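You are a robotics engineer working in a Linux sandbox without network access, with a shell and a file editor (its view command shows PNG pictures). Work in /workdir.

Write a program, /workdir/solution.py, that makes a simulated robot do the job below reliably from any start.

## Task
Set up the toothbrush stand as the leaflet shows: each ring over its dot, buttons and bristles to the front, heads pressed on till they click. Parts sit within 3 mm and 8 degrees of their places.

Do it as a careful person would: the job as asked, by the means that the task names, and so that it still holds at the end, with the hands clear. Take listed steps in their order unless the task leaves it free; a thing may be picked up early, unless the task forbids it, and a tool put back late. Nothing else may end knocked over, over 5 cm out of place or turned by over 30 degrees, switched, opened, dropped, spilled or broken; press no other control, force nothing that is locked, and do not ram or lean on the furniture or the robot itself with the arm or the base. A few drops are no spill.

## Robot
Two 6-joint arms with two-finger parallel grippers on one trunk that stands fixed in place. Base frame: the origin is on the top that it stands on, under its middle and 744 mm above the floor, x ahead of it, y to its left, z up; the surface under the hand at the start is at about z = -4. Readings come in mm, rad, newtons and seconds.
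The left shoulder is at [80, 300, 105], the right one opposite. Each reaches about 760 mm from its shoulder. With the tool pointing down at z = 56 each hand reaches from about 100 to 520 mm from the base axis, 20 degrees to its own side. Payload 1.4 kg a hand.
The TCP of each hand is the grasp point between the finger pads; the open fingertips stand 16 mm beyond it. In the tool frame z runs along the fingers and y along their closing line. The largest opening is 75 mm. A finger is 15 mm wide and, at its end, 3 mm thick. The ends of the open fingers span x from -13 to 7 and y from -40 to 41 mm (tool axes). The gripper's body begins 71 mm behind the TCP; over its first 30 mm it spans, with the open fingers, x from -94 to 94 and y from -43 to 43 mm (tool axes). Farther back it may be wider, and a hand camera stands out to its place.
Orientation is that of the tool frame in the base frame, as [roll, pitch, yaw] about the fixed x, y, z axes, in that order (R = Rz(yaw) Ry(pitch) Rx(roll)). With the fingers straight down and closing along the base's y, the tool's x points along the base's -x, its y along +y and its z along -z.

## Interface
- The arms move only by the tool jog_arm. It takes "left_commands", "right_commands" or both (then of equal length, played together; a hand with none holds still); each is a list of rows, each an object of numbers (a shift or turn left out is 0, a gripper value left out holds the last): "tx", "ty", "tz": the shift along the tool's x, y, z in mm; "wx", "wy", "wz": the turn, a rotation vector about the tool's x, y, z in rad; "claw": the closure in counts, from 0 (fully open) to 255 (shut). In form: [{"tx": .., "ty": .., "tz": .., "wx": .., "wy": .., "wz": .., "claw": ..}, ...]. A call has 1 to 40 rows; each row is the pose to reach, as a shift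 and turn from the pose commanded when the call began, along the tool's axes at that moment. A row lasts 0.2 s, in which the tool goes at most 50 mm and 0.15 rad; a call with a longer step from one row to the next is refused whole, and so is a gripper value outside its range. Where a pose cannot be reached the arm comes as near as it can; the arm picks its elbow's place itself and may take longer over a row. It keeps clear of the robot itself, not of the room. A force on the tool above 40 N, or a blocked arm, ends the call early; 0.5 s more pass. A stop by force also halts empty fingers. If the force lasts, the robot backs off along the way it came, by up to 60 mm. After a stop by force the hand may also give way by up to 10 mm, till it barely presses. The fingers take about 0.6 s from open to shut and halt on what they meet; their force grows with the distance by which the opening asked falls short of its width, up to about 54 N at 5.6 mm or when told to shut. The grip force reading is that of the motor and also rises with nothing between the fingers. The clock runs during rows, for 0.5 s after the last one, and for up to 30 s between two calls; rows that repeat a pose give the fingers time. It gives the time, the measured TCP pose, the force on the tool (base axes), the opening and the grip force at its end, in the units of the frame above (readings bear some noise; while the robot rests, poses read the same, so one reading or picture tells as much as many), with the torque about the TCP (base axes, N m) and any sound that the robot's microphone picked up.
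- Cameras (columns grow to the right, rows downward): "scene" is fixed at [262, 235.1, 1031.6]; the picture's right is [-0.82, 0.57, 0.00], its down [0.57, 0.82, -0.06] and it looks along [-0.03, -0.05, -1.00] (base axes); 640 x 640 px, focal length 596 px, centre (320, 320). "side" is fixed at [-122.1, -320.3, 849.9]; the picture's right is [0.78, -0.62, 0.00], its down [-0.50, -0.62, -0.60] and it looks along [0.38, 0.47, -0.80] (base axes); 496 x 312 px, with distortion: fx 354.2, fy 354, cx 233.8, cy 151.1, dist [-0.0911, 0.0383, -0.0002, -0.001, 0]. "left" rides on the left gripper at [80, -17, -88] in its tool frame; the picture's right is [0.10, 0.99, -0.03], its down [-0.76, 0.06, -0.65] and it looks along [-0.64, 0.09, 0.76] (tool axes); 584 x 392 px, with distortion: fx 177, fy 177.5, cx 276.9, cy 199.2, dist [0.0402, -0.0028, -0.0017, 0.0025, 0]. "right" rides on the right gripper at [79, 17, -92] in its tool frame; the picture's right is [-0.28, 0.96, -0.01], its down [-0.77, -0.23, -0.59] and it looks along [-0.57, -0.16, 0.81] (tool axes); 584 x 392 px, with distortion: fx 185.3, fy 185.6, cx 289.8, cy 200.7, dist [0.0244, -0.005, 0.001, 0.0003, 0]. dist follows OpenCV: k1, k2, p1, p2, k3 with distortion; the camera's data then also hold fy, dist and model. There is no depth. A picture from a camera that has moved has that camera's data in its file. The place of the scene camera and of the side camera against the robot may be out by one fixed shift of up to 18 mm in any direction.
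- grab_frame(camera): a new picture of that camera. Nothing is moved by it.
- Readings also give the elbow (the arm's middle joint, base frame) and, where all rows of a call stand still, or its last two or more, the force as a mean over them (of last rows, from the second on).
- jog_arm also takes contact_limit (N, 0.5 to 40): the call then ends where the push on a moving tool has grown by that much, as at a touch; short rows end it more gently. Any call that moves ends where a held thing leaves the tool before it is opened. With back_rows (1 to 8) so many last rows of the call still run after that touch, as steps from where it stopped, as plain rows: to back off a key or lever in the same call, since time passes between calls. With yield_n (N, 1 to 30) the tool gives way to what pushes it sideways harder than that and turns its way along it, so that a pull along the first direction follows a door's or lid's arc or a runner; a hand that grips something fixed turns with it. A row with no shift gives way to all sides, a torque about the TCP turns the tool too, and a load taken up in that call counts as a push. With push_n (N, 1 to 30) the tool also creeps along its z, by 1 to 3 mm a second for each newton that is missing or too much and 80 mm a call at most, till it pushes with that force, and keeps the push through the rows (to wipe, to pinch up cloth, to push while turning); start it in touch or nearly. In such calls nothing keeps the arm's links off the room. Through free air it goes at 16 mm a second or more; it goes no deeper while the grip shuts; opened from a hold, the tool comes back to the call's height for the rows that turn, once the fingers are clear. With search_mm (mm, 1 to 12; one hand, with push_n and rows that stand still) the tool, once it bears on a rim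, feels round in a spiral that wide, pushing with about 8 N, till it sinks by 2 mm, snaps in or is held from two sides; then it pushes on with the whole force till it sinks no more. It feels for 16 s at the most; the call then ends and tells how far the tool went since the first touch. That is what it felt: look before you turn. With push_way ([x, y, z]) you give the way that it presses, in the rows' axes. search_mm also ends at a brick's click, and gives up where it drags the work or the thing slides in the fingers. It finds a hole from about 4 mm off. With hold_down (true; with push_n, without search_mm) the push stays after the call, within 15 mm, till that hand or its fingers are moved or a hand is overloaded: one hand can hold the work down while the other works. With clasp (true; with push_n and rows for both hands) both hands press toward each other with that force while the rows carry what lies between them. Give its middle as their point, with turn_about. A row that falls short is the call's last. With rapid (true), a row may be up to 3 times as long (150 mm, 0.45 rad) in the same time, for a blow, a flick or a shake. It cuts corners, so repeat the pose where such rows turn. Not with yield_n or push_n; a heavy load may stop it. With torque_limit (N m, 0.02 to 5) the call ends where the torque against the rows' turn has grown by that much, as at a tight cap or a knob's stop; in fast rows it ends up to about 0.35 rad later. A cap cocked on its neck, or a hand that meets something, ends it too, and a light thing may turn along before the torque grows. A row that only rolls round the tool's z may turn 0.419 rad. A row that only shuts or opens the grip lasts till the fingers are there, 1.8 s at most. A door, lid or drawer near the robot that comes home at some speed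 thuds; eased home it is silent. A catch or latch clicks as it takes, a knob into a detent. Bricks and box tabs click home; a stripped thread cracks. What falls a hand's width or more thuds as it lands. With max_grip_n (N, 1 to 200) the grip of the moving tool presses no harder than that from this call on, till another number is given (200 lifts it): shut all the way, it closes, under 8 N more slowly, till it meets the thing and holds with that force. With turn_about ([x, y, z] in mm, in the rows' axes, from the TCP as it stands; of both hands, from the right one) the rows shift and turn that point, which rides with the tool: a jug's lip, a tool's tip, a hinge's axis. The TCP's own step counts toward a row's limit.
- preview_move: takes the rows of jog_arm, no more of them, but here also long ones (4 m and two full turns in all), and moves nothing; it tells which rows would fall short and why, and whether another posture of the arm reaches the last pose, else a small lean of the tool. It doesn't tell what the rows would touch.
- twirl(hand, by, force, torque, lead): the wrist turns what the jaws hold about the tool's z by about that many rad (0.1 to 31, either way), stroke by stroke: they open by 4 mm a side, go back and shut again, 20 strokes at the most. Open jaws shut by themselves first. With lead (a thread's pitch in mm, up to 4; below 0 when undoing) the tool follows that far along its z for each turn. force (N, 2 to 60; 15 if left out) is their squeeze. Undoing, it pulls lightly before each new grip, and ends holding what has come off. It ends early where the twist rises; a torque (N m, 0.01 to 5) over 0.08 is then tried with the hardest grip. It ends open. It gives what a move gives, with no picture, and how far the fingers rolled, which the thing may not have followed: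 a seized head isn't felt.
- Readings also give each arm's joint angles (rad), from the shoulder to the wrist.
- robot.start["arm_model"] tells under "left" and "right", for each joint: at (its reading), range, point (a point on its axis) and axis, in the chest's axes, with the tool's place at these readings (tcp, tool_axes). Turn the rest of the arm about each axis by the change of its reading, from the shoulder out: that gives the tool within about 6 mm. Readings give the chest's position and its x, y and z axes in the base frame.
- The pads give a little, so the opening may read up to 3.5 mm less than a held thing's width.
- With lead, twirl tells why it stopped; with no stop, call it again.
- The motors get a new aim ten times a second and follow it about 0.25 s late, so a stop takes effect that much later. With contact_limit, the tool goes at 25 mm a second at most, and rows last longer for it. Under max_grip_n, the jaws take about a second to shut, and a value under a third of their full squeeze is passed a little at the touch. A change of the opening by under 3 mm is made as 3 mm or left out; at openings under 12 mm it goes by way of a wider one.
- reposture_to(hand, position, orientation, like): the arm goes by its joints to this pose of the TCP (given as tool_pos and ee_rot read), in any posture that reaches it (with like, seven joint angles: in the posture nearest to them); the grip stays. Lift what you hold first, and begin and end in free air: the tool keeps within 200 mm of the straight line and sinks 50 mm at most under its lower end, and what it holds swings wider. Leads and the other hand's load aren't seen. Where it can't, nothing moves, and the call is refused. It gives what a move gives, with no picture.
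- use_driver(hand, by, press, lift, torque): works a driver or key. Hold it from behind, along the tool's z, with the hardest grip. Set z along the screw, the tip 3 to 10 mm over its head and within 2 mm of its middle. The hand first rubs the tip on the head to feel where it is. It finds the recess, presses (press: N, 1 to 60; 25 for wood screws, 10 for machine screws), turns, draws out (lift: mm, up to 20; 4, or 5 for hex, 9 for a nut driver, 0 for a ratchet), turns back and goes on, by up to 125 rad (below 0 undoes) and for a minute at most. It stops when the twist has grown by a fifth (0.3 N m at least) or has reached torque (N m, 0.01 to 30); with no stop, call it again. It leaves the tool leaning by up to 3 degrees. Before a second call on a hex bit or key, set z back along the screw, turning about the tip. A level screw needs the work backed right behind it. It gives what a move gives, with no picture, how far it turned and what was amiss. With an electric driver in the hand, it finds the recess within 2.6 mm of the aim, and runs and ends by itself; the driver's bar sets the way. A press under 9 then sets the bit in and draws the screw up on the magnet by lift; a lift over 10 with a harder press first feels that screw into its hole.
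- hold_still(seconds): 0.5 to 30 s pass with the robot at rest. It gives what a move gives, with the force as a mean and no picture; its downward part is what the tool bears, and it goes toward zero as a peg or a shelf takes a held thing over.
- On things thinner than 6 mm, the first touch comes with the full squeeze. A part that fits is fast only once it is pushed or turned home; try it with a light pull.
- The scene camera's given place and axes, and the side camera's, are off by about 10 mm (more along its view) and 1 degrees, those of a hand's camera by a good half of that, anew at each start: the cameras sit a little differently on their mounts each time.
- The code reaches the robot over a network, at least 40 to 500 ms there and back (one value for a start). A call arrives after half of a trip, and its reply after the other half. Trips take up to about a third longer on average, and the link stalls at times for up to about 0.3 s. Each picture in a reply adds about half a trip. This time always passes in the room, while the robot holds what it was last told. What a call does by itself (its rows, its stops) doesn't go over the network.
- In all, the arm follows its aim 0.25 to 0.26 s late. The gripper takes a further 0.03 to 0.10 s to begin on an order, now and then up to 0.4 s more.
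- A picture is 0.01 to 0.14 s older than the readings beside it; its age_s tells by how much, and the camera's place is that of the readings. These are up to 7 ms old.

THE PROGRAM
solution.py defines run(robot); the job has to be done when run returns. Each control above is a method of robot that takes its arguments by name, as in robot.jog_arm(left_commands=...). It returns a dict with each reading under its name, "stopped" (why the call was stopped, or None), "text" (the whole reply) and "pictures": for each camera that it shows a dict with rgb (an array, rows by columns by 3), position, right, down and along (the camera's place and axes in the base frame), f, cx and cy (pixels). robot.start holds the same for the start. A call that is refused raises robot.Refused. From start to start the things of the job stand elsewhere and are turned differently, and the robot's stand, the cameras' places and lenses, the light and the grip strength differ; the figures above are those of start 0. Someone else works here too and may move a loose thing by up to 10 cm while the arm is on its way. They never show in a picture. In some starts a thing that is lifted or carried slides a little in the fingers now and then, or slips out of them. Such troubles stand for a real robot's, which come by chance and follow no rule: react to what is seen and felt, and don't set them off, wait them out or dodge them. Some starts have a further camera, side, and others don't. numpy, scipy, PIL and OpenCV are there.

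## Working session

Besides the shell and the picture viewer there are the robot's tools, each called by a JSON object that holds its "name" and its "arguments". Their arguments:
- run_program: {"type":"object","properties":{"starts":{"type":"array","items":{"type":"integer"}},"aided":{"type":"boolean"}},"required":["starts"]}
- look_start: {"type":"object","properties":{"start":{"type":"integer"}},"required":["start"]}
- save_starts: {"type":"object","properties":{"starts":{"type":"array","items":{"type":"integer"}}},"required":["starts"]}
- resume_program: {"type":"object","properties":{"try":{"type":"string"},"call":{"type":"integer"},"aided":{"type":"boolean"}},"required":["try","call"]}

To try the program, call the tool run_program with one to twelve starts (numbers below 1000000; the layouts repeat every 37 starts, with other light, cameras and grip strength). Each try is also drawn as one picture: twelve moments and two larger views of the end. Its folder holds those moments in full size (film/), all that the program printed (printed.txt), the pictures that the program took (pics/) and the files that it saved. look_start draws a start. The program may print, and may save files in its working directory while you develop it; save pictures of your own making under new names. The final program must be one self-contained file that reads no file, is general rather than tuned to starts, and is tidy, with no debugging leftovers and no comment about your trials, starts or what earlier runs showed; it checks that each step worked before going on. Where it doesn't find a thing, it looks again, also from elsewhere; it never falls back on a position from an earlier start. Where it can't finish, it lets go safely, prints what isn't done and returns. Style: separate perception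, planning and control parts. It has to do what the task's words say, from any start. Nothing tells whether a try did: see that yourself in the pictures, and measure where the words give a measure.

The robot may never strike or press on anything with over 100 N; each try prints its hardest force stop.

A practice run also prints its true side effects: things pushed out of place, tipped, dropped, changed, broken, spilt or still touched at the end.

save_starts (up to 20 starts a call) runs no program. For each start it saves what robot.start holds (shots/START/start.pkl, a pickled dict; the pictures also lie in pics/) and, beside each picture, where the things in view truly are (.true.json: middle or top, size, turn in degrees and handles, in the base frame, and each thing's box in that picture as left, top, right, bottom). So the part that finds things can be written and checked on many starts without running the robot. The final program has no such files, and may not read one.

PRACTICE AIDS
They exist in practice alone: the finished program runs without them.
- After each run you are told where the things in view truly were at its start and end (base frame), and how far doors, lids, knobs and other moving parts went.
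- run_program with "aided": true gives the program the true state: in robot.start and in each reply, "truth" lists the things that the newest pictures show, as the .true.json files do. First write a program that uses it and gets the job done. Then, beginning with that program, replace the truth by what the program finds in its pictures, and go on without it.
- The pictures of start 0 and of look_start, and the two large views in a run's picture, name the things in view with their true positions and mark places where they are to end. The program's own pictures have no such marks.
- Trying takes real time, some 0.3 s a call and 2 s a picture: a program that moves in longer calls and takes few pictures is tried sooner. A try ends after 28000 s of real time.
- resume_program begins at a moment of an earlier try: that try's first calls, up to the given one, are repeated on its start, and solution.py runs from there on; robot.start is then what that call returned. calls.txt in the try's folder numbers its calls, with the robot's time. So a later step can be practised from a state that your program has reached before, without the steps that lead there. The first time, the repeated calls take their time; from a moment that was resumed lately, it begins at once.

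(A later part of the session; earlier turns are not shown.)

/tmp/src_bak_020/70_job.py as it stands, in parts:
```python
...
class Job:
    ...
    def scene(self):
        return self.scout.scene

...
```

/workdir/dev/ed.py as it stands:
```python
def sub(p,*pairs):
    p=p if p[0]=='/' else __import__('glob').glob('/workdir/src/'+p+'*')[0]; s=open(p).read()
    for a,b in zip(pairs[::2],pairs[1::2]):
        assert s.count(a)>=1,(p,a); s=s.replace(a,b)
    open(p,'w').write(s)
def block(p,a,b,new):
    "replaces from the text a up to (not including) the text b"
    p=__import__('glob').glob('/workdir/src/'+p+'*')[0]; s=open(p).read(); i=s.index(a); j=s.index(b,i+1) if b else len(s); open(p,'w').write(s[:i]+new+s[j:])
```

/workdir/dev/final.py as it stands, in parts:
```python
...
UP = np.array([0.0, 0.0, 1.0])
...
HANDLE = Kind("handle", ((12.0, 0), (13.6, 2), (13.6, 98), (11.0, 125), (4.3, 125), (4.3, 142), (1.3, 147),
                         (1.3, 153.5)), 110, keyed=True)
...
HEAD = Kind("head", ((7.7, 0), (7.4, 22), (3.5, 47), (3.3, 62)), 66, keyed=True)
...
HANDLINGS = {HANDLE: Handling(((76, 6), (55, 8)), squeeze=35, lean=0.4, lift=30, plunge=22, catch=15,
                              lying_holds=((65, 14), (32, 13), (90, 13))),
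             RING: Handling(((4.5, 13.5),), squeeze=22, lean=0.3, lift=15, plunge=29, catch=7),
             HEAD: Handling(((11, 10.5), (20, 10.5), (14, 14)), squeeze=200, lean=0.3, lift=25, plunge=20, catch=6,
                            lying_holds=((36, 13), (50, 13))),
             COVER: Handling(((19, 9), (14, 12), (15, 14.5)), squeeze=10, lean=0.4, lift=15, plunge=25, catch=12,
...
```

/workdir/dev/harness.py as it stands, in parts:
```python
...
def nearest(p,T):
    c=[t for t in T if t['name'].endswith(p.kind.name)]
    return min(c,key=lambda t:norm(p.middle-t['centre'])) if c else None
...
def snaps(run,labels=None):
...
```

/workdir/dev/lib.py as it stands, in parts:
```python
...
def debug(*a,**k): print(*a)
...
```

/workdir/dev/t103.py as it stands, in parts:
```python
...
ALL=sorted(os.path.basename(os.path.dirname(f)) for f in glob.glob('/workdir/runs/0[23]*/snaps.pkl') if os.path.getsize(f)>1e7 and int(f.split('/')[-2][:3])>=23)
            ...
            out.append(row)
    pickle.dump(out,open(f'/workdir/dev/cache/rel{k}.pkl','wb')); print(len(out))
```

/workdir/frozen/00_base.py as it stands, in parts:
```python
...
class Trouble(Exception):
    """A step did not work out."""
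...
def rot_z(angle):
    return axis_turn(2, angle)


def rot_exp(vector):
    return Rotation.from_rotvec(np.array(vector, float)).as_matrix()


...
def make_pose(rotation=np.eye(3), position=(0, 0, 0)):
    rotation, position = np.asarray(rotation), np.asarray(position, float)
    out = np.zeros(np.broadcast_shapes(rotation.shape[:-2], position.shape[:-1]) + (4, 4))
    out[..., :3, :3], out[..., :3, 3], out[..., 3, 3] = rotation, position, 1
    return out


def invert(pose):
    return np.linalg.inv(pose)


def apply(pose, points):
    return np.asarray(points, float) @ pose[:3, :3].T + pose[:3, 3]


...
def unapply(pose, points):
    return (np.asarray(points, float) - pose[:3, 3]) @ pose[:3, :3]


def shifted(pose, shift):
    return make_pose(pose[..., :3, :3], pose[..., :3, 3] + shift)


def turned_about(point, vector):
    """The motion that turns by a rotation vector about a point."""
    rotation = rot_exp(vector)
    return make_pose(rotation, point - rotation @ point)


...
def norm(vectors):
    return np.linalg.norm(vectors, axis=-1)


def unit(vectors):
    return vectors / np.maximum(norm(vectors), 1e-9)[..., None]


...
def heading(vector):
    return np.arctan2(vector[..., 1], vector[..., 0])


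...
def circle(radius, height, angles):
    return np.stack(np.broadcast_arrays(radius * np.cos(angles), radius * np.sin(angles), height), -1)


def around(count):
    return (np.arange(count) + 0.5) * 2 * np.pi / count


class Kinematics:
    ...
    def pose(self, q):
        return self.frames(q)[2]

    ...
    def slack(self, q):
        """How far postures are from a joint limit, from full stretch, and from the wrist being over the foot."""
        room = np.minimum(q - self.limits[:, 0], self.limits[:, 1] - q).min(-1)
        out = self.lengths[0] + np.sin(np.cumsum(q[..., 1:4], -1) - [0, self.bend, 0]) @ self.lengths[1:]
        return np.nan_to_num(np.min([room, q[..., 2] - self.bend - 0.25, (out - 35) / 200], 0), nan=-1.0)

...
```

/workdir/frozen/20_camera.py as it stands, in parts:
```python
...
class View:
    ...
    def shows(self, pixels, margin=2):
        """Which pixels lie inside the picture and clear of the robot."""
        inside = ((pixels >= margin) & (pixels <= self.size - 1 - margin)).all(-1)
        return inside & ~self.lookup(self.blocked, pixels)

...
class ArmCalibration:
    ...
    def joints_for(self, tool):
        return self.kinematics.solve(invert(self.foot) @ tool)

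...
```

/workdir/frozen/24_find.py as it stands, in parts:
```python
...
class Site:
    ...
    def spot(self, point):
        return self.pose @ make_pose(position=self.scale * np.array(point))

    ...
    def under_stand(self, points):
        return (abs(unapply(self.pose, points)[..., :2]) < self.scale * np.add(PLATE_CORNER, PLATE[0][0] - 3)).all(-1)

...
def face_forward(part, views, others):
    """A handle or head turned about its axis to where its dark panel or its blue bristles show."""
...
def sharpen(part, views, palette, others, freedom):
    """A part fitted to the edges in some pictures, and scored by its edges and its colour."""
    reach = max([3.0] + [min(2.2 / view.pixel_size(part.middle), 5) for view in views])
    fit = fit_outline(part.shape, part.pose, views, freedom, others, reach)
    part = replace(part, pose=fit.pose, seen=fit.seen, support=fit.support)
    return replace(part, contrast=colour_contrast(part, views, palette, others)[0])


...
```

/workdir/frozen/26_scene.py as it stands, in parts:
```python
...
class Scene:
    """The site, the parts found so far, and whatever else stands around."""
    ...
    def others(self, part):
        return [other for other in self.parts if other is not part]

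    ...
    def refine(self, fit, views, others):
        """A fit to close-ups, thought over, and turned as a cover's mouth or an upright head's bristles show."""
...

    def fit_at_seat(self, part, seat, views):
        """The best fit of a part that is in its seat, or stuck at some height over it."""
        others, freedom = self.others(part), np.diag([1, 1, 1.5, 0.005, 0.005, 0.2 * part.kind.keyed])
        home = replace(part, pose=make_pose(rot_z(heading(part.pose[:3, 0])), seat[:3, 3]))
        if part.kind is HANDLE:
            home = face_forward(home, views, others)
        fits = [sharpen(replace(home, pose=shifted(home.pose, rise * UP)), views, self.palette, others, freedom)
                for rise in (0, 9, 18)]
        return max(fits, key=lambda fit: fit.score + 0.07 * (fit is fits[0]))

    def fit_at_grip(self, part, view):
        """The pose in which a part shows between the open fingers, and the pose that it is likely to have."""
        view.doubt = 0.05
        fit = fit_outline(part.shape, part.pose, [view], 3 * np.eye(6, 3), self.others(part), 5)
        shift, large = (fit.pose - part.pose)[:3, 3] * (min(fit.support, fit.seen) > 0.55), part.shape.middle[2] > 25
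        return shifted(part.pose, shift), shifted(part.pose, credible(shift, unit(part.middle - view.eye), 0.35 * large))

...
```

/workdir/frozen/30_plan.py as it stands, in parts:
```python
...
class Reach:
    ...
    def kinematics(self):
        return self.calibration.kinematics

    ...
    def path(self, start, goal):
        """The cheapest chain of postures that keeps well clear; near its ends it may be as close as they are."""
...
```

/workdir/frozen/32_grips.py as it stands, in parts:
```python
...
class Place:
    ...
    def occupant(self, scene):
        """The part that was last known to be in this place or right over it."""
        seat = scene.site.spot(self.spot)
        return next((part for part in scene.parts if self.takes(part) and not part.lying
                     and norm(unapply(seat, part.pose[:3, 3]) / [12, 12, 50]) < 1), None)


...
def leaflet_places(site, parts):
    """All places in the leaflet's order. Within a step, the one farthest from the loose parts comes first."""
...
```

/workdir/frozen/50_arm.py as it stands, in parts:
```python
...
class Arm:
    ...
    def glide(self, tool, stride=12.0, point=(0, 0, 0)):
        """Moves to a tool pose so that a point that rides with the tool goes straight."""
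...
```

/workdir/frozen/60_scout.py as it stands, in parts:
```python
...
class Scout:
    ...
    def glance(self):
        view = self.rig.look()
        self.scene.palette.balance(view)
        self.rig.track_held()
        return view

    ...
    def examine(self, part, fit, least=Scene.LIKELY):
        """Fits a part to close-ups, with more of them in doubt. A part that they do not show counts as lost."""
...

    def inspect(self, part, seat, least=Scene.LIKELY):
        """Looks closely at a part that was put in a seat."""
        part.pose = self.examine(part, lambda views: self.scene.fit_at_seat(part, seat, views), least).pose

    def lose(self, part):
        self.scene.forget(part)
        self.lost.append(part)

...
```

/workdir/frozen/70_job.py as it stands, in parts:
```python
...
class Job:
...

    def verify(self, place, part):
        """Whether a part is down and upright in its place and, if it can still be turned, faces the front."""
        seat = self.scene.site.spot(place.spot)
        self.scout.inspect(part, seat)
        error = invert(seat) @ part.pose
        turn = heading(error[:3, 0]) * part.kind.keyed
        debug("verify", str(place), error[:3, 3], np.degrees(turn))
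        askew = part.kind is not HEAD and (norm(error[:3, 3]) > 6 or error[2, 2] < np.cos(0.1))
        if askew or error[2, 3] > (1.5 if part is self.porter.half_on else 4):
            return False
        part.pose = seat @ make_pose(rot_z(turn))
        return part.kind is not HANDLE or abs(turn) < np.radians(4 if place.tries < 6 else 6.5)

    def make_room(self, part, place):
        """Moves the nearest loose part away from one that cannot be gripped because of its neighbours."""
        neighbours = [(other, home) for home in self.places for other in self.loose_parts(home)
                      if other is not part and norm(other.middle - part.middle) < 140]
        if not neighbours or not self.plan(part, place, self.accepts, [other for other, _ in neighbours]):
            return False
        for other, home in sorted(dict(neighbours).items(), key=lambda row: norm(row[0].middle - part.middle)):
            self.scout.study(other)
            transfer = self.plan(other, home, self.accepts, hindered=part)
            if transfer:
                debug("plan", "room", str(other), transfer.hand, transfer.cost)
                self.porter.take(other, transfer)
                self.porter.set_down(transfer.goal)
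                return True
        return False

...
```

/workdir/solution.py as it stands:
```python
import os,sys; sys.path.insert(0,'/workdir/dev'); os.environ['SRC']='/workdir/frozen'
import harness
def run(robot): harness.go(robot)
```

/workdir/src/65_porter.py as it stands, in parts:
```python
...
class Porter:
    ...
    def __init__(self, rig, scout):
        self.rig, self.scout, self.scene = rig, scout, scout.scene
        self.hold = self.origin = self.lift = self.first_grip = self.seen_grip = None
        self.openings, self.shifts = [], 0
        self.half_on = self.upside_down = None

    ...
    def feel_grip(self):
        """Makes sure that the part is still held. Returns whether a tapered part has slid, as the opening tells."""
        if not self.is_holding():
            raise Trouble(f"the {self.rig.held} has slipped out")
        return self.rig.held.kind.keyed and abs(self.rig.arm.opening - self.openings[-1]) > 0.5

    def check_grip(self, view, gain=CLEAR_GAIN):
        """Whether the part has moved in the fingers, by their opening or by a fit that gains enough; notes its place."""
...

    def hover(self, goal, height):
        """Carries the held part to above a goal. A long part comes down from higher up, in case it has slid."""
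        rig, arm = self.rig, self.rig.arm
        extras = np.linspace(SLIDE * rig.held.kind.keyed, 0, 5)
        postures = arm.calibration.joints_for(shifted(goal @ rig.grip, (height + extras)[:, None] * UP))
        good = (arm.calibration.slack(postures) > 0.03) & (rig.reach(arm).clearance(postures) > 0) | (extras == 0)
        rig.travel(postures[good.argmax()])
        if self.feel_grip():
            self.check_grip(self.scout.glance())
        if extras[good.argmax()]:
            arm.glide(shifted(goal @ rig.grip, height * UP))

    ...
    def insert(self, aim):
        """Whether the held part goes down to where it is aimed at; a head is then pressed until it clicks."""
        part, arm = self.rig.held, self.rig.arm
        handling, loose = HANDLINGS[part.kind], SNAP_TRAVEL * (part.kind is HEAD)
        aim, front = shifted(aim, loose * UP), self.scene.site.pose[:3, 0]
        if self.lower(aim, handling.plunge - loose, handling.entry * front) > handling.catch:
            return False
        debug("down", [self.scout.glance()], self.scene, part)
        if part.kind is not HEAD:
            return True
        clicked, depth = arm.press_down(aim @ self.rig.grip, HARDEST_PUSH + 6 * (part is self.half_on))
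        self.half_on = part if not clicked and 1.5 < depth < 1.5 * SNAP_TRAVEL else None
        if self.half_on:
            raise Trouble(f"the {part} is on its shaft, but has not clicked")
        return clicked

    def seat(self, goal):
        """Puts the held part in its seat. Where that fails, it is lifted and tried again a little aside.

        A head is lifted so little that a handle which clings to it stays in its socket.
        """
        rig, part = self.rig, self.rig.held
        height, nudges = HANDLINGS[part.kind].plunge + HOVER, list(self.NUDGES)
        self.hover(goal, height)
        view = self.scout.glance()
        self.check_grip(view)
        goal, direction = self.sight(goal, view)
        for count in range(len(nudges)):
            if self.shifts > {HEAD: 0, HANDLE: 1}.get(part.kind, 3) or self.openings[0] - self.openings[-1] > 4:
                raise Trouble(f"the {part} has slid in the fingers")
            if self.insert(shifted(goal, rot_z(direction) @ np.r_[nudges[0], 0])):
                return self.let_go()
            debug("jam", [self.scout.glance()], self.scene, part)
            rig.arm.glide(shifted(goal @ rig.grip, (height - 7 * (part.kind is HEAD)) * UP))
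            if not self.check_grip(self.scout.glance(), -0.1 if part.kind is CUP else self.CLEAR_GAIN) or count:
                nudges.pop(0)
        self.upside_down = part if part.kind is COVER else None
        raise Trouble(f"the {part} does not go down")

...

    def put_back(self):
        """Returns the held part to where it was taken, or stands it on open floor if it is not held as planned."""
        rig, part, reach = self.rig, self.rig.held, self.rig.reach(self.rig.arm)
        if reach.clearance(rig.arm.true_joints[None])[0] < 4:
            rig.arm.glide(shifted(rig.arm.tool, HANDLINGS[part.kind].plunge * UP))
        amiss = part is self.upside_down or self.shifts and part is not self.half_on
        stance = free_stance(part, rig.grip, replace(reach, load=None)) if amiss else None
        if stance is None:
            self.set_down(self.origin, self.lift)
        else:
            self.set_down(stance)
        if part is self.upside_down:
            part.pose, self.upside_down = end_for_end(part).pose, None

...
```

```bash
cd /workdir/dev && cat > /tmp/e.py <<'E'
import sys; sys.path.insert(0,'/workdir/dev')
from ed import *
block('26','    def fit_at_seat(','    def fit_at_grip(','''    def fit_at_seat(self, part, seat, views):
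        """The best fit of a part that is in its seat, or stuck at some height over it, where it may lean."""
        def fit_from(rise, tilt):
            sway = 0.005 + 0.5 * norm(tilt)
            return sharpen(replace(home, pose=home.pose @ make_pose(rot_exp(tilt), rise * UP)), views, self.palette,
                           self.others(part), np.diag([1, 1, 1.5, sway, sway, 0.2 * part.kind.keyed]))

        home = replace(part, pose=make_pose(rot_z(heading(part.pose[:3, 0])), seat[:3, 3]))
        if part.kind is HANDLE:
            home = face_forward(home, views, self.others(part))
        fits = [fit_from(rise, np.zeros(3)) for rise in (0, 9, 18)]
        if fits[0].score < self.SURE + 0.1:
            fits += [fit_from(9, tilt) for tilt in circle(0.05, 0, around(6))]
        return max(fits, key=lambda fit: fit.score + 0.07 * (fit is fits[0]))

''')
E
python /tmp/e.py; cat > t111.py <<'E'
"fit at seat against the truth"
from t103 import *
k=int(sys.argv[1]); cnt=0
for run in ALL[::-1][k::2]:
    for l,n,V,S,p,T in snaps(run,('examine',)):
        if not S.site.under_stand(p.middle): continue
        pl=leaflet_places(S.site,S.parts); me=next((q for q in pl if q.occupant(S) is p),None); t=nearest(p,T)
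        if me is None or t is None: continue
        seat=S.site.spot(me.spot); f=S.refine(S.fit_at_seat(p,seat,V),V,S.others(p)); cnt+=1
        e=f.middle-t['centre']; rise=t['centre'][2]-apply(seat,p.shape.middle)[2]
        if f.score<.5 or abs(e[2])>3.5 or rise>3.5 or (f.pose-seat)[2,3]>3: print(run,n,len(V),me,'s%.2f'%f.score,'rise %.1f true %.1f'%((f.pose-seat)[2,3],rise),e.round(1),t['tilt'],flush=True)
print(cnt)
E
(timeout 570 python t111.py 0 > o0.txt 2>&1 & timeout 570 python t111.py 1 >o1.txt 2>&1; wait); cat o0.txt o1.txt
```

```text
031_start44 340 2 white head (middle) s0.63 rise 10.2 true 9.4 [-1.1  0.1  0.8] 3
031_start44 346 4 white head (middle) s0.54 rise 9.3 true 9.4 [ 0.7 -0.7 -0.1] 3
031_start44 464 2 blue cover (middle) s0.86 rise 8.8 true 8.8 [-0.8  1.1 -0. ] 2
031_start44 490 2 blue cover (middle) s0.79 rise 9.9 true 8.8 [-0.6  0.2  1.2] 3
031_start44 518 2 blue cover (middle) s0.81 rise 9.2 true 8.8 [-1.  -0.2  0.4] 3
031_start44 579 2 blue cover (middle) s0.59 rise 9.1 true 8.8 [ 0.2 -0.1  0.3] 6
031_start44 585 4 blue cover (middle) s0.55 rise 8.6 true 8.8 [-0.2 -0.3 -0.2] 6
031_start29 152 2 white handle (middle) s0.50 rise 0.0 true -1.7 [-2.1 -0.4  1.7] 0
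030_start54 205 2 white handle (left) s0.43 rise -0.6 true 0.2 [ 0.2  1.7 -0.8] 0
030_start54 366 2 white head (left) s0.36 rise -0.1 true 0.3 [ 1.1  1.6 -0.4] 4
030_start54 370 4 white head (left) s0.46 rise 0.2 true 0.3 [ 1.6  1.6 -0.1] 4
028_start24 188 2 white handle (left) s0.37 rise -0.6 true -1.1 [-0.7  0.   0.5] 0
028_start24 192 4 white handle (left) s0.43 rise -0.2 true -1.1 [-1.1 -0.3  0.9] 0
028_start21 177 2 white handle (left) s0.49 rise 0.0 true -2.0 [-1.7 -0.3  2.1] 0
028_start18 321 2 white handle (left) s0.50 rise 4.7 true -0.4 [-0.2  1.2  5.1] 0
025_start9 857 2 mint cup (left) s0.12 rise 0.0 true -33.1 [-123.8 -132.    33.1] 86
025_start9 861 4 mint cup (left) s0.10 rise 0.3 true -33.1 [-123.7 -132.1   33.4] 86
025_start4 201 2 white handle (left) s0.32 rise 0.3 true -40.7 [-29.6 -28.9  40.9] 74
025_start4 205 4 white handle (left) s0.25 rise 0.6 true -40.7 [-17.3 -17.1  41.3] 74
024_start7 374 2 white head (middle) s0.78 rise 8.2 true 7.0 [1.6 0.6 0.1] 14
024_start7 379 4 white head (middle) s0.83 rise 8.9 true 7.0 [1.9 0.1 0.8] 14
024_start7 485 2 white head (middle) s0.62 rise 6.4 true 6.0 [ 2.1  0.5 -1.2] 18
024_start7 489 4 white head (middle) s0.73 rise 9.0 true 6.0 [ 1.7 -0.2  1.2] 18
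024_start5 441 2 white head (right) s0.79 rise 1.0 true -2.6 [-1.   0.3  3.6] 1
313
031_start37 358 2 white head (middle) s0.37 rise 0.2 true -2.1 [0.1 0.2 2.3] 0
028_start25 207 2 yellow ring (right) s0.92 rise 1.7 true -1.9 [-1.2  0.3  3.5] 0
028_start22 324 2 white head (left) s0.62 rise 0.9 true -2.8 [1.3 0.9 3.6] 1
028_start16 184 2 white handle (left) s0.49 rise -0.4 true 0.3 [ 2.  -0.3 -0.7] 0
027_start8 339 2 white handle (left) s0.43 rise 0.5 true 0.2 [-2.   2.3  0.2] 0
027_start8 425 2 white handle (left) s0.48 rise 0.3 true 0.2 [-1.   4.   0.1] 0
025_start7 441 2 white head (middle) s0.41 rise -1.6 true -0.7 [ 1.3  0.1 -0.9] 1
025_start7 576 2 white head (right) s0.35 rise 9.9 true -1.7 [ 1.5  2.6 11.6] 1
025_start7 809 2 mint cup (left) s0.00 rise -0.1 true -18.9 [-51.4 -84.5  18.7] 180
025_start7 813 4 mint cup (left) s0.00 rise 0.1 true -18.9 [-50.9 -84.   18.9] 180
025_start7 906 2 mint cup (left) s0.33 rise 7.3 true -24.9 [22.8 15.8 30.8] 104
025_start7 910 4 mint cup (left) s0.00 rise -1.2 true -24.9 [72.6 47.8 23.7] 104
025_start7 1066 2 mint cup (right) s0.48 rise 0.9 true -0.9 [-0.1 -0.2  1.7] 0
314
```

```bash
cd /workdir/dev && cat > /tmp/e.py <<'E'
import sys; sys.path.insert(0,'/workdir/dev')
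from ed import *
block('70','    def verify(','    def make_room(','''    def verify(self, place, part):
        """Whether a part is down and upright in its place and, if it can still be turned, faces the front.

        Whether a head is down is told by its click, unless the pictures plainly say otherwise.
        """
        seat = self.scene.site.spot(place.spot)
        score = self.scout.inspect(part, seat)
        error = invert(seat) @ part.pose
        turn = heading(error[:3, 0]) * part.kind.keyed
        debug("verify", str(place), error[:3, 3], np.degrees(turn))
        if part.kind is HEAD:
            clicked = part in self.porter.clicked
            down = error[2, 3] < (5 if clicked else 1.5) if score > Scene.SURE else clicked
        else:
            down = error[2, 3] < 4 and norm(error[:3, 3]) < 6 and error[2, 2] > np.cos(0.1)
        if not down:
            return False
        part.pose = seat @ make_pose(rot_z(turn))
        return part.kind is not HANDLE or abs(turn) < np.radians(4 if place.tries < 6 else 6.5)

''')
block('60','    def inspect(','    def lose(','''    def inspect(self, part, seat, least=Scene.LIKELY):
        """Looks closely at a part that was put in a seat, and returns how well it shows."""
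        fresh = self.examine(part, lambda views: self.scene.fit_at_seat(part, seat, views), least)
        part.pose = fresh.pose
        return fresh.score

''')
sub('65','''        self.openings, self.shifts = [], 0
        self.half_on''','''        self.openings, self.shifts, self.clicked = [], 0, []
        self.half_on''',
'''            raise Trouble(f"the {part} is on its shaft, but has not clicked")
''','''            raise Trouble(f"the {part} is on its shaft, but has not clicked")
        self.clicked += [part] * clicked
''',
'''    def hover(self, goal, height):
''','''    def trust_grip(self):
        """Makes sure that the held part has not slid too often or too far to be put in its seat."""
        part = self.rig.held
        if self.feel_grip():
            self.check_grip(self.scout.glance())
        if self.shifts > {HEAD: 0, HANDLE: 1}.get(part.kind, 3) or self.openings[0] - self.openings[-1] > 4:
            raise Trouble(f"the {part} has slid in the fingers")

    def hover(self, goal, height):
''',
'''        self.hover(goal, height)
        view = self.scout.glance()
''','''        self.trust_grip()
        self.hover(goal, height)
        view = self.scout.glance()
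''',
'''            if self.shifts > {HEAD: 0, HANDLE: 1}.get(part.kind, 3) or self.openings[0] - self.openings[-1] > 4:
                raise Trouble(f"the {part} has slid in the fingers")
            if self.insert''','''            self.trust_grip()
            if self.insert''',
'''    def put_back(self):
''','''    def lift_out(self):
        """Lifts the held part's foot straight up; where the wrist would run out of reach, the part is tipped about it."""
        arm, part = self.rig.arm, self.rig.held
        foot = part.pose[:3, 3]
        hinge = unit(np.cross(foot - arm.kinematics.base, UP))
        tools = np.array([shifted(turned_about(foot, tip * hinge) @ arm.tool, HANDLINGS[part.kind].plunge * UP)
                          for tip in (0, 0.08, 0.16, 0.3)])
        ease = np.minimum(arm.calibration.slack(arm.calibration.joints_for(tools)), 0.02)
        arm.glide(tools[ease.argmax()], point=unapply(arm.tool, foot))

    def put_back(self):
''',
'''            rig.arm.glide(shifted(rig.arm.tool, HANDLINGS[part.kind].plunge * UP))
''','''            self.lift_out()
''')
E
python /tmp/e.py; cd ..; python dev/build.py; grep -n "def slack" -A6 src/*.py; cd runs; cat 02[3-8]_*/log.txt 03[01]*/log.txt | grep -a " lifted .*head" | sed 's/.*{d\[//; s/\]//' | awk '{if($3>4) print}' ; cat 02[3-8]_*/log.txt 03[01]*/log.txt | grep -ac " lifted .*head"
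```

```text
unused []
undefined []
lines 2850 long []
src/00_base.py:193:    def slack(self, q):
src/00_base.py-194-        """How far postures are from a joint limit, from full stretch, and from the wrist being over the foot."""
src/00_base.py-195-        room = np.minimum(q - self.limits[:, 0], self.limits[:, 1] - q).min(-1)
src/00_base.py-196-        out = self.lengths[0] + np.sin(np.cumsum(q[..., 1:4], -1) - [0, self.bend, 0]) @ self.lengths[1:]
src/00_base.py-197-        return np.nan_to_num(np.min([room, q[..., 2] - self.bend - 0.25, (out - 35) / 200], 0), nan=-1.0)
src/00_base.py-198-
src/00_base.py-199-    def bearing(self, q, push):
--
src/20_camera.py:157:    def slack(self, joints):
src/20_camera.py-158-        return self.kinematics.slack(self.motor_joints(joints)) - 0.015
src/20_camera.py-159-
src/20_camera.py-160-    def camera_with_slopes(self, posture, scatter):
src/20_camera.py-161-        """The camera's pose, and its shift and turn per calibration value and per joint."""
src/20_camera.py-162-        points, axes, flange = self.kinematics.frames(self.true_joints(posture) + scatter)
src/20_camera.py-163-        camera = self.foot @ flange @ self.mount
 5.8 -2.4 28.8 dy-2 t13}
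-0.2 -0.4  4.3 dy118 t87} 4.90
 3.4  0.3 24.6 dy2 t4} 12.00
193
```

```bash
cd /workdir/runs; for l in "at grip white head" "lifted None white head" "down white head"; do echo $l; cat 02[6-8]_*/log.txt 03[01]*/log.txt | grep -a " $l" | grep -av "t[6-9][0-9]}" | sed 's/.*dy\(-*[0-9]*\).*/\1/; s/^-0/0/' | sort -n | uniq -c | awk '{printf "%s:%s ",$2,$1}'; echo; done; echo verify;  cat 02[6-8]_*/log.txt 03[01]*/log.txt | grep -a " verify white head" | awk '{printf "%.0f\n",$NF}' | sed 's/^-0/0/' | sort -n | uniq -c | awk '{printf "%s:%s ",$2,$1}'; cat ../dev/final.py
```

```text
at grip white head
-3:3 -1:25 0:51 1:36 2:4 4:1 
lifted None white head
-6:1 -5:1 -3:4 -2:7 -1:21 0:50 1:26 2:8 3:1 4:1 
down white head
-5:1 -3:5 -2:4 -1:8 0:41 1:20 2:8 4:1 
verify
-4:1 -3:3 -2:8 -1:15 0:34 1:18 2:2 3:4 4:1 7:1 """Sets up the toothbrush stand: handles, rings, heads, covers and cups, in the leaflet's order.

Lengths are in mm and angles in rad. A pose is a 4x4 matrix in the base frame.
"""
import contextlib
import copy
import functools
import itertools
import re
from dataclasses import dataclass, replace

import cv2
import numpy as np
from scipy import ndimage, stats
from scipy.linalg import block_diag
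from scipy.sparse import coo_matrix
from scipy.sparse.csgraph import connected_components, dijkstra
from scipy.spatial import ConvexHull
from scipy.spatial.transform import Rotation

HANDS = ("left", "right")
UP = np.array([0.0, 0.0, 1.0])
CHANCE = np.random.default_rng(0)


class Trouble(Exception):
    """A step did not work out."""


# ======================================================================================
# Geometry
# ======================================================================================

def axis_turn(axis, angle):
    """Rotation matrices about a coordinate axis; the angle may be an array."""
    angle = np.asarray(angle, float)
    i, j = (axis + 1) % 3, (axis + 2) % 3
    out = np.zeros(angle.shape + (3, 3))
    out[..., axis, axis] = 1
    out[..., i, i] = out[..., j, j] = np.cos(angle)
    out[..., j, i] = np.sin(angle)
    out[..., i, j] = -np.sin(angle)
    return out


def rot_x(angle):
    return axis_turn(0, angle)


def rot_y(angle):
    return axis_turn(1, angle)


def rot_z(angle):
    return axis_turn(2, angle)


def rot_exp(vector):
    return Rotation.from_rotvec(np.array(vector, float)).as_matrix()


def rot_log(matrix):
    return Rotation.from_matrix(matrix).as_rotvec()


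def make_pose(rotation=np.eye(3), position=(0, 0, 0)):
    rotation, position = np.asarray(rotation), np.asarray(position, float)
    out = np.zeros(np.broadcast_shapes(rotation.shape[:-2], position.shape[:-1]) + (4, 4))
    out[..., :3, :3], out[..., :3, 3], out[..., 3, 3] = rotation, position, 1
    return out


def invert(pose):
    return np.linalg.inv(pose)


def apply(pose, points):
    return np.asarray(points, float) @ pose[:3, :3].T + pose[:3, 3]


def apply_all(poses, points):
    """A cloud of points under each of several poses."""
    return np.float32(points) @ np.float32(poses[:, :3, :3]).swapaxes(1, 2) + np.float32(poses[:, None, :3, 3])


def unapply(pose, points):
    return (np.asarray(points, float) - pose[:3, 3]) @ pose[:3, :3]


def shifted(pose, shift):
    return make_pose(pose[..., :3, :3], pose[..., :3, 3] + shift)


def turned_about(point, vector):
    """The motion that turns by a rotation vector about a point."""
    rotation = rot_exp(vector)
    return make_pose(rotation, point - rotation @ point)


def blend(first, second, shares):
    """Poses on the straight way between two poses."""
    shares = np.asarray(shares, float)[:, None]
    turn = rot_log(first[:3, :3].T @ second[:3, :3])
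    return make_pose(first[:3, :3] @ rot_exp(shares * turn),
                     first[:3, 3] + shares * (second[:3, 3] - first[:3, 3]))


def norm(vectors):
    return np.linalg.norm(vectors, axis=-1)


def unit(vectors):
    return vectors / np.maximum(norm(vectors), 1e-9)[..., None]


def wrap(angle):
    return (angle + np.pi) % (2 * np.pi) - np.pi


def heading(vector):
    return np.arctan2(vector[..., 1], vector[..., 0])


def swing(source, target):
    """The shortest rotation vector that takes one direction to another."""
    cross = np.cross(source, target)
    return unit(cross) * np.arctan2(norm(cross), np.dot(source, target))


def circle(radius, height, angles):
    return np.stack(np.broadcast_arrays(radius * np.cos(angles), radius * np.sin(angles), height), -1)


def around(count):
    return (np.arange(count) + 0.5) * 2 * np.pi / count


class Kinematics:
    """One arm as its motors see it: base yaw, three pitch joints, wrist yaw and roll."""

    LINK_MASSES = (1.5, 1.0, 0.5, 1.0)
    STIFFNESS = np.array([100.0, 100.0, 100.0, 10.0, 10.0, 10.0])

    def __init__(self, start, hand):
        model = start["arm_model"][hand]
        chest = np.array(start["chest position"])
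        points, at = np.array(model["point"]) + chest, model["at"]
        forearm = points[4] - points[3]
        side_axis = np.array(model["axis"][5])
        wrist = points[5] + side_axis * ((points[6] - points[5]) @ side_axis)
        self.base = np.array([points[0, 0], points[0, 1], points[1, 2]])
        self.lengths = (norm((points[1] - points[0])[:2]), norm(points[3] - points[1]),
                        norm(forearm), norm(wrist - points[4]))
        self.bend = at[1] + at[3] - np.arctan2(norm(forearm[:2]), forearm[2])
        self.tip = np.array(model["tool_axes"]) @ (np.array(model["tcp"]) + chest - wrist)
        ranges = np.array(model["range"])
        self.limits = np.array([sorted(ranges[0] * np.sign(model["axis"][0][2])), ranges[1],
                                np.minimum(ranges[3], 2.92), ranges[4], ranges[5] - np.pi / 2, ranges[6]])

    def frames(self, q):
        """A point on each joint's axis, the axes and the tool's pose."""
        q = np.moveaxis(np.asarray(q, float), -1, 0)
        yaw = rot_z(q[0])
        shoulder = self.base + yaw[..., 0] * self.lengths[0]
        elbow = shoulder + (yaw @ rot_y(q[1]))[..., 2] * self.lengths[1]
        knuckle = elbow + (yaw @ rot_y(q[1] + q[2] - self.bend))[..., 2] * self.lengths[2]
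        pitch = yaw @ rot_y(q[1] + q[2] + q[3])
        wrist = knuckle + pitch[..., 2] * self.lengths[3]
        tool = pitch @ rot_x(q[4]) @ rot_z(q[5])
        points = np.stack([np.broadcast_to(self.base, wrist.shape), shoulder, elbow, knuckle, wrist, wrist], -2)
        axes = np.stack([yaw[..., 2], yaw[..., 1], yaw[..., 1], yaw[..., 1], pitch[..., 0], tool[..., 2]], -2)
        return points, axes, make_pose(tool, wrist + tool @ self.tip)

    def pose(self, q):
        return self.frames(q)[2]

    def solve(self, pose):
        """Joint angles for tool poses; NaN where they are out of reach."""
        offset, upper, fore, link = self.lengths
        wrist = pose[..., :3, 3] - pose[..., :3, :3] @ self.tip - self.base
        yaw = heading(wrist)
        local = rot_z(-yaw) @ pose[..., :3, :3]
        side = -np.arcsin(np.clip(local[..., 1, 2], -1, 1))
        pitch = np.arctan2(local[..., 0, 2], local[..., 2, 2]) % (2 * np.pi)
        roll = heading((rot_x(-side) @ rot_y(-pitch) @ local)[..., 0])
        out = norm(wrist[..., :2]) - offset - link * np.sin(pitch)
        up = wrist[..., 2] - link * np.cos(pitch)
        cosine = (out ** 2 + up ** 2 - upper ** 2 - fore ** 2) / (2 * upper * fore)
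        fold = np.arccos(np.where(abs(cosine) < 1, cosine, np.nan))
        lift = np.arctan2(out, up) - np.arctan2(fore * np.sin(fold), upper + fore * cosine)
        return np.stack([yaw, lift, fold + self.bend, pitch - lift - fold - self.bend, side, roll], -1)

    def slack(self, q):
        """How far postures are from a joint limit, from full stretch, and from the wrist being over the foot."""
        room = np.minimum(q - self.limits[:, 0], self.limits[:, 1] - q).min(-1)
        out = self.lengths[0] + np.sin(np.cumsum(q[..., 1:4], -1) - [0, self.bend, 0]) @ self.lengths[1:]
        return np.nan_to_num(np.min([room, q[..., 2] - self.bend - 0.25, (out - 35) / 200], 0), nan=-1.0)

    def bearing(self, q, push):
        """The torques on the joints, in N m, where the tool bears down on something with some newtons."""
        points, axes, tool = self.frames(q)
        return 1e-3 * push * np.cross(axes, tool[..., None, :3, 3] - points) @ UP

    def gravity(self, q):
        """Rough torques of the arm's own weight on its joints, in N m."""
        points, axes, tool = self.frames(q)
        centres = [(points[1] + points[2]) / 2, (points[2] + points[3]) / 2,
                   (points[3] + 3 * points[4]) / 4, points[4] + tool[:3, :3] @ [6, 0, 52]]
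        torques = np.zeros(6)
        for last, mass, centre in zip((2, 3, 4, 6), self.LINK_MASSES, centres):
            moments = np.cross(centre - points[:last], -9.81e-3 * mass * UP)
            torques[:last] += (axes[:last] * moments).sum(1)
        return torques


# ======================================================================================
# The things of the job, at their nominal size
# ======================================================================================

class Shape:
    """A rigid thing, as creases that can show as edges and as a stack of thin discs.

    A crease is a point, a tangent and the normals of the two faces that meet there.
    A disc is a centre, an axis, a radius, the slope of its rim and half its thickness.
    """

    def __init__(self, scale):
        self.scale = scale
        self.creases = np.zeros((0, 4, 3))
        self.marks = np.zeros((0, 4, 3))
        self.discs = np.zeros((0, 9))

    def middle(self):
        return UP * self.creases[:, 0, 2].max() / 2

    def bulk(self):
        """The point of the axis around which most of the thing lies."""
        return UP * np.average(self.discs[:, 2], weights=self.discs[:, 6] ** 2 * self.discs[:, 8])

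    def add_wall(self, profile, centres, angles, pose=np.eye(4)):
        """Adds the creases of a profile of (radius, height) that is swept around some centres."""
        profile = self.scale * np.array(profile, float)
        steps = np.diff(np.vstack([profile[0] * [0, 1], profile, profile[-1] * [0, 1]]), axis=0)
        normals = unit(steps[:, ::-1] * [1, -1])
        for corner, below, above in zip(profile, normals, normals[1:]):
            rows = np.stack([self.scale * centres + circle(*corner, angles), circle(1, 0, angles + np.pi / 2),
                             circle(*below, angles), circle(*above, angles)], 1) @ pose[:3, :3].T
            rows[:, 0] += pose[:3, 3]
            self.creases = np.vstack([self.creases, rows])

    def add_round(self, profile, rotation=np.eye(3), position=(0, 0, 0)):
        pose = make_pose(rotation, self.scale * np.array(position))
        self.add_wall(profile, 0, around(int(10 + 2 * max(radius for radius, _ in profile))), pose)
        for low, high in itertools.pairwise(self.scale * np.array(profile, float)):
            count = int(np.ceil((high[1] - low[1]) / 2.5))
            for share in (np.arange(count) + 0.5) / max(count, 1):
                radius, height = low + share * (high - low)
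                disc = np.r_[apply(pose, height * UP), pose[:3, 2], radius, np.divide(*(high - low)),
                             (high[1] - low[1]) / count / 2]
                self.discs = np.vstack([self.discs, disc])

    def add_mark(self, points, tangents, normals):
        """Adds the border of a painted patch."""
        rows = np.stack(np.broadcast_arrays(self.scale * points, tangents, 0 * points, normals), 1)
        self.marks = np.vstack([self.marks, rows])

    def outline(self, eye, marks=True):
        """Points of the edges that an eye can see, each with the direction out of the thing."""
        creases = np.vstack([self.creases, self.marks]) if marks else self.creases
        sight = eye - creases[:, 0]
        first, second = ((creases[:, 2:] * sight[:, None]).sum(2) > 0.02 * norm(sight)[:, None]).T
        outward = unit(np.cross(creases[:, 1], sight)) * np.where(second, 1, -1)[:, None]
        points, directions = [creases[first != second, 0]], [outward[first != second]]
        centres, axes, radii, slopes, _ = np.hsplit(self.discs, [3, 6, 7, 8])
        rise = ((eye - centres) * axes).sum(1, keepdims=True)
        level = eye - centres - rise * axes
        cosine = (radii + slopes * rise) / np.maximum(norm(level), 1e-6)[:, None]
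        grazed = abs(cosine[:, 0]) < 1
        for side in (-1, 1):
            radial = cosine * unit(level) + side * np.sqrt(abs(1 - cosine ** 2)) * np.cross(axes, unit(level))
            points.append((centres + radii * radial)[grazed])
            directions.append(unit(radial - slopes * axes)[grazed])
        points, directions = np.vstack(points), np.vstack(directions)
        seen = ~self.hides(eye, points + 0.6 * directions, 0.0, behind=not marks)
        return points[seen], directions[seen]

    def hides(self, eye, points, margin, behind=False):
        """Which lines of sight pass through the thing, before their points or also behind them."""
        centres, axes, (radii, slopes, halves) = self.discs[:, :3] - eye, self.discs[:, 3:6], self.discs[:, 6:].T
        rays = unit(points - eye)
        climb, height, ahead = rays @ axes.T + 1e-9, (centres * axes).sum(1), rays @ centres.T
        nearest = (ahead - climb * height) / np.maximum(1 - climb ** 2, 1e-9)
        nearest = np.clip(nearest, height / climb - halves / abs(climb), height / climb + halves / abs(climb))
        radial = nearest ** 2 - 2 * nearest * ahead + (centres ** 2).sum(1) - (nearest * climb - height) ** 2
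        inside = radial < (radii + slopes * (nearest * climb - height) + margin) ** 2
        return (inside & (nearest > 0) & (behind | (nearest < norm(points - eye)[:, None]))).any(1)

    def rims(self, count=12):
        """Points around each disc."""
        centres, axes, radii = self.discs[:, None, :3], self.discs[:, None, 3:6], self.discs[:, None, 6:7]
        sideways, angles = np.array([0.0, 1.0, 0.0]), around(count)[:, None]
        return centres + radii * (np.cos(angles) * sideways + np.sin(angles) * np.cross(axes, sideways))


@dataclass(frozen=True)
class Kind:
    """A sort of part. Its frame has its origin under its foot, z up and x to its front."""
    name: str
    profile: tuple
    plainest: float
    keyed: bool = False
    taper: float = 0.0

    @property
    def radius(self):
        return max(radius for radius, _ in self.profile)


HANDLE = Kind("handle", ((12.0, 0), (13.6, 2), (13.6, 98), (11.0, 125), (4.3, 125), (4.3, 142), (1.3, 147),
                         (1.3, 153.5)), 110, keyed=True)
RING = Kind("ring", ((9.3, 0), (10.4, 1.2), (10.4, 7.8), (9.3, 9)), 8)
HEAD = Kind("head", ((7.7, 0), (7.4, 22), (3.5, 47), (3.3, 62)), 66, keyed=True)
COVER = Kind("cover", ((11.6, 0), (11.6, 26.8), (11.0, 27.8)), 26)
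CUP = Kind("cup", ((21.6, 0), (27.1, 77.5)), 60, taper=0.071)
BRUSH, BRUSH_HEIGHT = ((5.0, -4), (6.3, -3), (6.3, 2.1), (5.6, 2.1), (5.6, 8.8)), 67.5
CIRCLE_MARKS = {RING: ((5.1, 9, 1), (5.1, 0, -1)), COVER: ((11.5, 27.3, 1), (11.5, 27.3, -1)), CUP: ((24.9, 77.5, 1),)}
PANEL_HEIGHTS, PANEL_ANGLE = (36, 103), 0.645

PLATE, PLATE_CORNER, PLATE_TOP = ((28, 0), (28, 15), (26, 18)), (22, 134), 18
DOTS, DOT_RADIUS = np.array([(30, 56 * k, PLATE_TOP) for k in (-1, 0, 1)]), 10.3
SOCKETS, SOCKET_SIZE = np.array([(-11.4, 56 * k, PLATE_TOP) for k in (-1, 0, 1)]), (18.5, 22)
CUP_SEATS, CUP_SEAT_SIZE = np.array([(0, 126 * k, PLATE_TOP) for k in (-1, 1)]), (27.5, 8)
< truncated lines 342-2542 >
...ing)
        slides = self.hold.slides(self.openings[0] - self.openings[-1])
        still = self.scene.fit_in_hand(part, self.seen_grip, view, self.hold.point)
        best = self.scene.fit_in_hand(part, self.first_grip, view, self.hold.point, slides, self.SWINGS)
        moved = slid or best.seen > 0.3 and best.proof > max(still.proof + gain, 0.7)
        if moved:
            self.shifts += slid or norm((best.pose - still.pose)[:3, 3]) > 6
            rig.grip = self.seen_grip = self.hold.squared(invert(best.pose) @ view.tool)
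            rig.track_held()
        return moved

    def trust_grip(self):
        """Makes sure that the held part has not slid too often or too far to be put in its seat."""
        part = self.rig.held
        if self.feel_grip():
            self.check_grip(self.scout.glance())
        if self.shifts > {HEAD: 0, HANDLE: 1}.get(part.kind, 3) or self.openings[0] - self.openings[-1] > 4:
            raise Trouble(f"the {part} has slid in the fingers")

    def hover(self, goal, height):
        """Carries the held part to above a goal. A long part comes down from higher up, in case it has slid."""
        rig, arm = self.rig, self.rig.arm
        extras = np.linspace(SLIDE * rig.held.kind.keyed, 0, 5)
        postures = arm.calibration.joints_for(shifted(goal @ rig.grip, (height + extras)[:, None] * UP))
        good = (arm.calibration.slack(postures) > 0.03) & (rig.reach(arm).clearance(postures) > 0) | (extras == 0)
        rig.travel(postures[good.argmax()])
        if self.feel_grip():
            self.check_grip(self.scout.glance())
        if extras[good.argmax()]:
            arm.glide(shifted(goal @ rig.grip, height * UP))

    def lower(self, goal, plunge, entry=np.zeros(3)):
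        """Lowers the held part step by step. Where it is held up, the hand eases off and that height is returned."""
        arm, foot = self.rig.arm, invert(self.rig.grip)[:3, 3]
        steps = max(int(plunge / 9.5), plunge > 6) + 2
        heights = np.r_[plunge + 8, plunge + 2.5, np.linspace(plunge - 2, -0.5, steps)[plunge < 3:]]
        for step, height in enumerate(heights):
            aim = shifted(goal @ self.rig.grip, height * UP + entry * (height > plunge / 2))
            arm.glide(aim, 6, foot)
            if step == 1:
                arm.settle(aim, foot, tries=5)
            miss = apply(arm.tool, foot) - apply(aim, foot)
            if norm(np.maximum(miss, [-99, -99, 0]) * [step > 0, step > 0, 1] / self.JAM) > 1:
                arm.glide(shifted(aim, miss[2] * UP), 6, foot)
                return height + miss[2]
        return 0.0

    def set_down(self, pose, lift=HOVER):
        self.hover(pose, lift)
        if self.shifts:
            self.check_grip(self.scout.glance(), 0.05)
        self.lower(shifted(pose, -2 * bool(self.shifts) * UP), lift - HOVER)
        self.let_go()

    def sight(self, goal, view):
        """A seat as a picture from above shows it, and the direction of that view."""
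        part = self.rig.held
        view.doubt, foot = 0.05, part.pose[:3, 3]
        fit = self.scene.fit_stand([view], foot, part)
        if fit.support < 0.4 and self.scene.site not in self.scout.cleared:
            raise Trouble("the stand seems to have been moved")
        shift, ray = (apply(fit.pose, foot) - foot) * (fit.support >= 0.4), unit(foot - view.eye)
        return shifted(goal, credible(shift, ray)), heading(ray)

    def insert(self, aim):
        """Whether the held part goes down to where it is aimed at; a head is then pressed until it clicks."""
        part, arm = self.rig.held, self.rig.arm
        handling, loose = HANDLINGS[part.kind], SNAP_TRAVEL * (part.kind is HEAD)
        aim, front = shifted(aim, loose * UP), self.scene.site.pose[:3, 0]
        if self.lower(aim, handling.plunge - loose, handling.entry * front) > handling.catch:
            return False
        if part.kind is not HEAD:
            return True
        clicked, depth = arm.press_down(aim @ self.rig.grip, HARDEST_PUSH + 6 * (part is self.half_on))
        self.half_on = part if not clicked and 1.5 < depth < 1.5 * SNAP_TRAVEL else None
        if self.half_on:
            raise Trouble(f"the {part} is on its shaft, but has not clicked")
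        self.clicked += [part] * clicked
        return clicked

    def seat(self, goal):
        """Puts the held part in its seat. Where that fails, it is lifted and tried again a little aside.

        A head is lifted so little that a handle which clings to it stays in its socket.
        """
        rig, part = self.rig, self.rig.held
        height, nudges = HANDLINGS[part.kind].plunge + HOVER, list(self.NUDGES)
        self.trust_grip()
        self.hover(goal, height)
        view = self.scout.glance()
        self.check_grip(view)
        goal, direction = self.sight(goal, view)
        for count in range(len(nudges)):
            self.trust_grip()
            if self.insert(shifted(goal, rot_z(direction) @ np.r_[nudges[0], 0])):
                return self.let_go()
            rig.arm.glide(shifted(goal @ rig.grip, (height - 7 * (part.kind is HEAD)) * UP))
            if not self.check_grip(self.scout.glance(), -0.1 if part.kind is CUP else self.CLEAR_GAIN) or count:
                nudges.pop(0)
        self.upside_down = part if part.kind is COVER else None
        raise Trouble(f"the {part} does not go down")

    def let_go(self):
        """Opens the fingers and draws the hand back."""
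        rig, arm = self.rig, self.rig.arm
        rig.track_held()
        rig.held = None
        arm.set_opening(self.hold.opening)
        self.draw_back()

    def draw_back(self):
        arm, reach = self.rig.arm, self.rig.reach(self.rig.arm)
        if reach.clearance(arm.true_joints[None])[0] < 16:
            arm.glide(arm.calibration.tool_at(standoff(reach, arm.tool)))

    def lift_out(self):
        """Lifts the held part's foot straight up; where the wrist would run out of reach, the part is tipped about it."""
        arm, part = self.rig.arm, self.rig.held
        foot = part.pose[:3, 3]
        hinge = unit(np.cross(foot - arm.kinematics.base, UP))
        tools = np.array([shifted(turned_about(foot, tip * hinge) @ arm.tool, HANDLINGS[part.kind].plunge * UP)
                          for tip in (0, 0.08, 0.16, 0.3)])
        ease = np.minimum(arm.calibration.slack(arm.calibration.joints_for(tools)), 0.02)
        arm.glide(tools[ease.argmax()], point=unapply(arm.tool, foot))

    def put_back(self):
        """Returns the held part to where it was taken, or stands it on open floor if it is not held as planned."""
        rig, part, reach = self.rig, self.rig.held, self.rig.reach(self.rig.arm)
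        if reach.clearance(rig.arm.true_joints[None])[0] < 4:
            self.lift_out()
        amiss = part is self.upside_down or self.shifts and part is not self.half_on
        stance = free_stance(part, rig.grip, replace(reach, load=None)) if amiss else None
        if stance is None:
            self.set_down(self.origin, self.lift)
        else:
            self.set_down(stance)
        if part is self.upside_down:
            part.pose, self.upside_down = end_for_end(part).pose, None

    def abandon(self):
        """Lowers the held part where it is, as far as there is room, and lets go."""
        arm = self.rig.arm
        poses = shifted(arm.tool, -np.arange(0, 300, 3)[:, None] * UP)
        free = np.logical_and.accumulate(self.rig.reach(arm).clearance(arm.calibration.joints_for(poses[1:])) > 0)
        with contextlib.suppress(Trouble):
            arm.glide(poses[free.sum()])
        with contextlib.suppress(Trouble):
            self.let_go()


# ======================================================================================
# Control: the job
# ======================================================================================

class Job:
    """Brings the parts to their places, step by step."""

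    ROUNDS, TRIES_A_ROUND = 3, 4

    def __init__(self, rig, scout):
        self.rig, self.scout, self.scene = rig, scout, scout.scene
        self.porter = Porter(rig, scout)
        self.places = leaflet_places(self.scene.site, self.scene.parts)
        self.shunned = []

    def plan(self, part, place, accepts=None, without=(), hindered=None):
        reaches = {hand: self.rig.reach(arm, [part, *without]) for hand, arm in self.rig.arms.items()}
        return plan_transfer(part, self.scene.site.spot(place.spot), reaches, accepts, self.shunned, hindered)

    def accepts(self, hand, postures):
        return self.rig.use(hand).accepts(postures)

    def loose_parts(self, place):
        seated = [other.occupant(self.scene) for other in self.places]
        return [part for part in self.scene.parts if place.takes(part) and part not in seated]

    def choose(self, place):
        """The loose part that is the easiest to bring to a place."""
        if not self.loose_parts(place):
            self.scout.search((place.kind, place.colour), self.scene.site.pose[:3, 3], 800)
        if not self.loose_parts(place):
            place.tries += self.TRIES_A_ROUND
            raise Trouble("the part is not in sight")
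        return min(self.loose_parts(place), key=lambda part: getattr(self.plan(part, place), "cost", np.inf))

    def verify(self, place, part):
        """Whether a part is down and upright in its place and, if it can still be turned, faces the front.

        Whether a head is down is told by its click, unless the pictures plainly say otherwise.
        """
        seat = self.scene.site.spot(place.spot)
        score = self.scout.inspect(part, seat)
        error = invert(seat) @ part.pose
        turn = heading(error[:3, 0]) * part.kind.keyed
        if part.kind is HEAD:
            clicked = part in self.porter.clicked
            down = error[2, 3] < (5 if clicked else 1.5) if score > Scene.SURE else clicked
        else:
            down = error[2, 3] < 4 and norm(error[:3, 3]) < 6 and error[2, 2] > np.cos(0.1)
        if not down:
            return False
        part.pose = seat @ make_pose(rot_z(turn))
        return part.kind is not HANDLE or abs(turn) < np.radians(4 if place.tries < 6 else 6.5)

    def make_room(self, part, place):
        """Moves the nearest loose part away from one that cannot be gripped because of its neighbours."""
        neighbours = [(other, home) for home in self.places for other in self.loose_parts(home)
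                      if other is not part and norm(other.middle - part.middle) < 140]
        if not neighbours or not self.plan(part, place, self.accepts, [other for other, _ in neighbours]):
            return False
        for other, home in sorted(dict(neighbours).items(), key=lambda row: norm(row[0].middle - part.middle)):
            self.scout.study(other)
            transfer = self.plan(other, home, self.accepts, hindered=part)
            if transfer:
                self.porter.take(other, transfer)
                self.porter.set_down(transfer.goal)
                return True
        return False

    def advance(self, place):
        """Checks what is in a place, or brings a part one move nearer to being right there."""
        part = place.occupant(self.scene)
        if part is None:
            part = self.choose(place)
            self.scout.study(part)
        elif self.verify(place, part):
            place.done, self.scout.cleared = True, []
            return
        transfer = self.plan(part, place, self.accepts)
        if transfer is None:
            if self.make_room(part, place):
                return
            place.tries += 1
            raise Trouble("the part cannot be gripped where it is")
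        self.porter.take(part, transfer)
        if transfer.to_seat:
            self.porter.seat(transfer.goal)
        else:
            self.porter.set_down(transfer.goal)

    def recover(self, place):
        """Frees the hand after a step went wrong, and finds out what has changed."""
        self.rig.arm.set_opening()
        self.rig.track_held()
        part, porter, seat = self.rig.held, self.porter, self.scene.site.spot(place.spot)
        if part is None:
            porter.draw_back()
        elif not porter.is_holding():
            self.trace_fallen(part, seat)
        elif norm((part.pose - seat)[:3, 3]) < (HOVER if part is porter.half_on else HANDLINGS[part.kind].catch):
            porter.let_go()
        else:
            porter.put_back()
            self.scout.locate_stand()
        self.scout.catch_up()

    def trace_fallen(self, part, seat):
        """A part that has slipped out counts as lost, unless it plainly shows to have dropped into its seat."""
        self.rig.held = None
        if norm((part.pose - seat)[:2, 3]) > 40:
            self.scout.lose(part)
            self.porter.let_go()
        else:
            part.pose = make_pose(rot_z(heading(part.pose[:3, 0])), seat[:3, 3])
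            self.porter.let_go()
            self.scout.inspect(part, seat, Scene.SURE)

    def attempt(self, place):
        """Tries to advance a place, and to recover where that goes wrong."""
        place.tries += 1
        for step in (self.advance, self.recover, self.recover, self.recover):
            try:
                return step(place)
            except Trouble as trouble:
                print(f"{place}: {trouble}")
                self.shunned.append(self.rig.arm.tool)
        if self.rig.held:
            self.porter.abandon()

    def work(self):
        for kind, rounds in itertools.product(STEPS, range(1, self.ROUNDS + 1)):
            for place in self.places:
                while (place.kind is kind and not place.done and place.tries < rounds * self.TRIES_A_ROUND
                       and all(other.done for other in place.below)):
                    self.attempt(place)

    def review(self):
        """Looks at the whole stand once more; the topmost parts that do not show count as not done."""
        views = self.scout.look_around(self.scene.site.spot(130 * UP)[:3, 3], 110, [UP] * 3, distance=240)
        amiss = [part for view in views for part in self.scene.out_of_place(view)]
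        for place in self.places:
            if place.kind in (COVER, CUP) and place.occupant(self.scene) in amiss:
                place.done = False

    def finish(self):
        """Does the job, and returns the places that are not done."""
        self.work()
        with contextlib.suppress(Trouble):
            self.review()
        self.work()
        return [place for place in self.places if not place.done]


def run(robot):
    rig = Rig(robot)
    scout = Scout(rig)
    try:
        rig.unfold()
        scout.survey()
    except Trouble as trouble:
        print(f"Nothing is done: {trouble}.")
        return
    left_over = Job(rig, scout).finish()
    with contextlib.suppress(Trouble):
        rig.park()
    print("Not done: " + ", ".join(map(str, left_over)) + "." if left_over else "The toothbrush stand is set up.")
```

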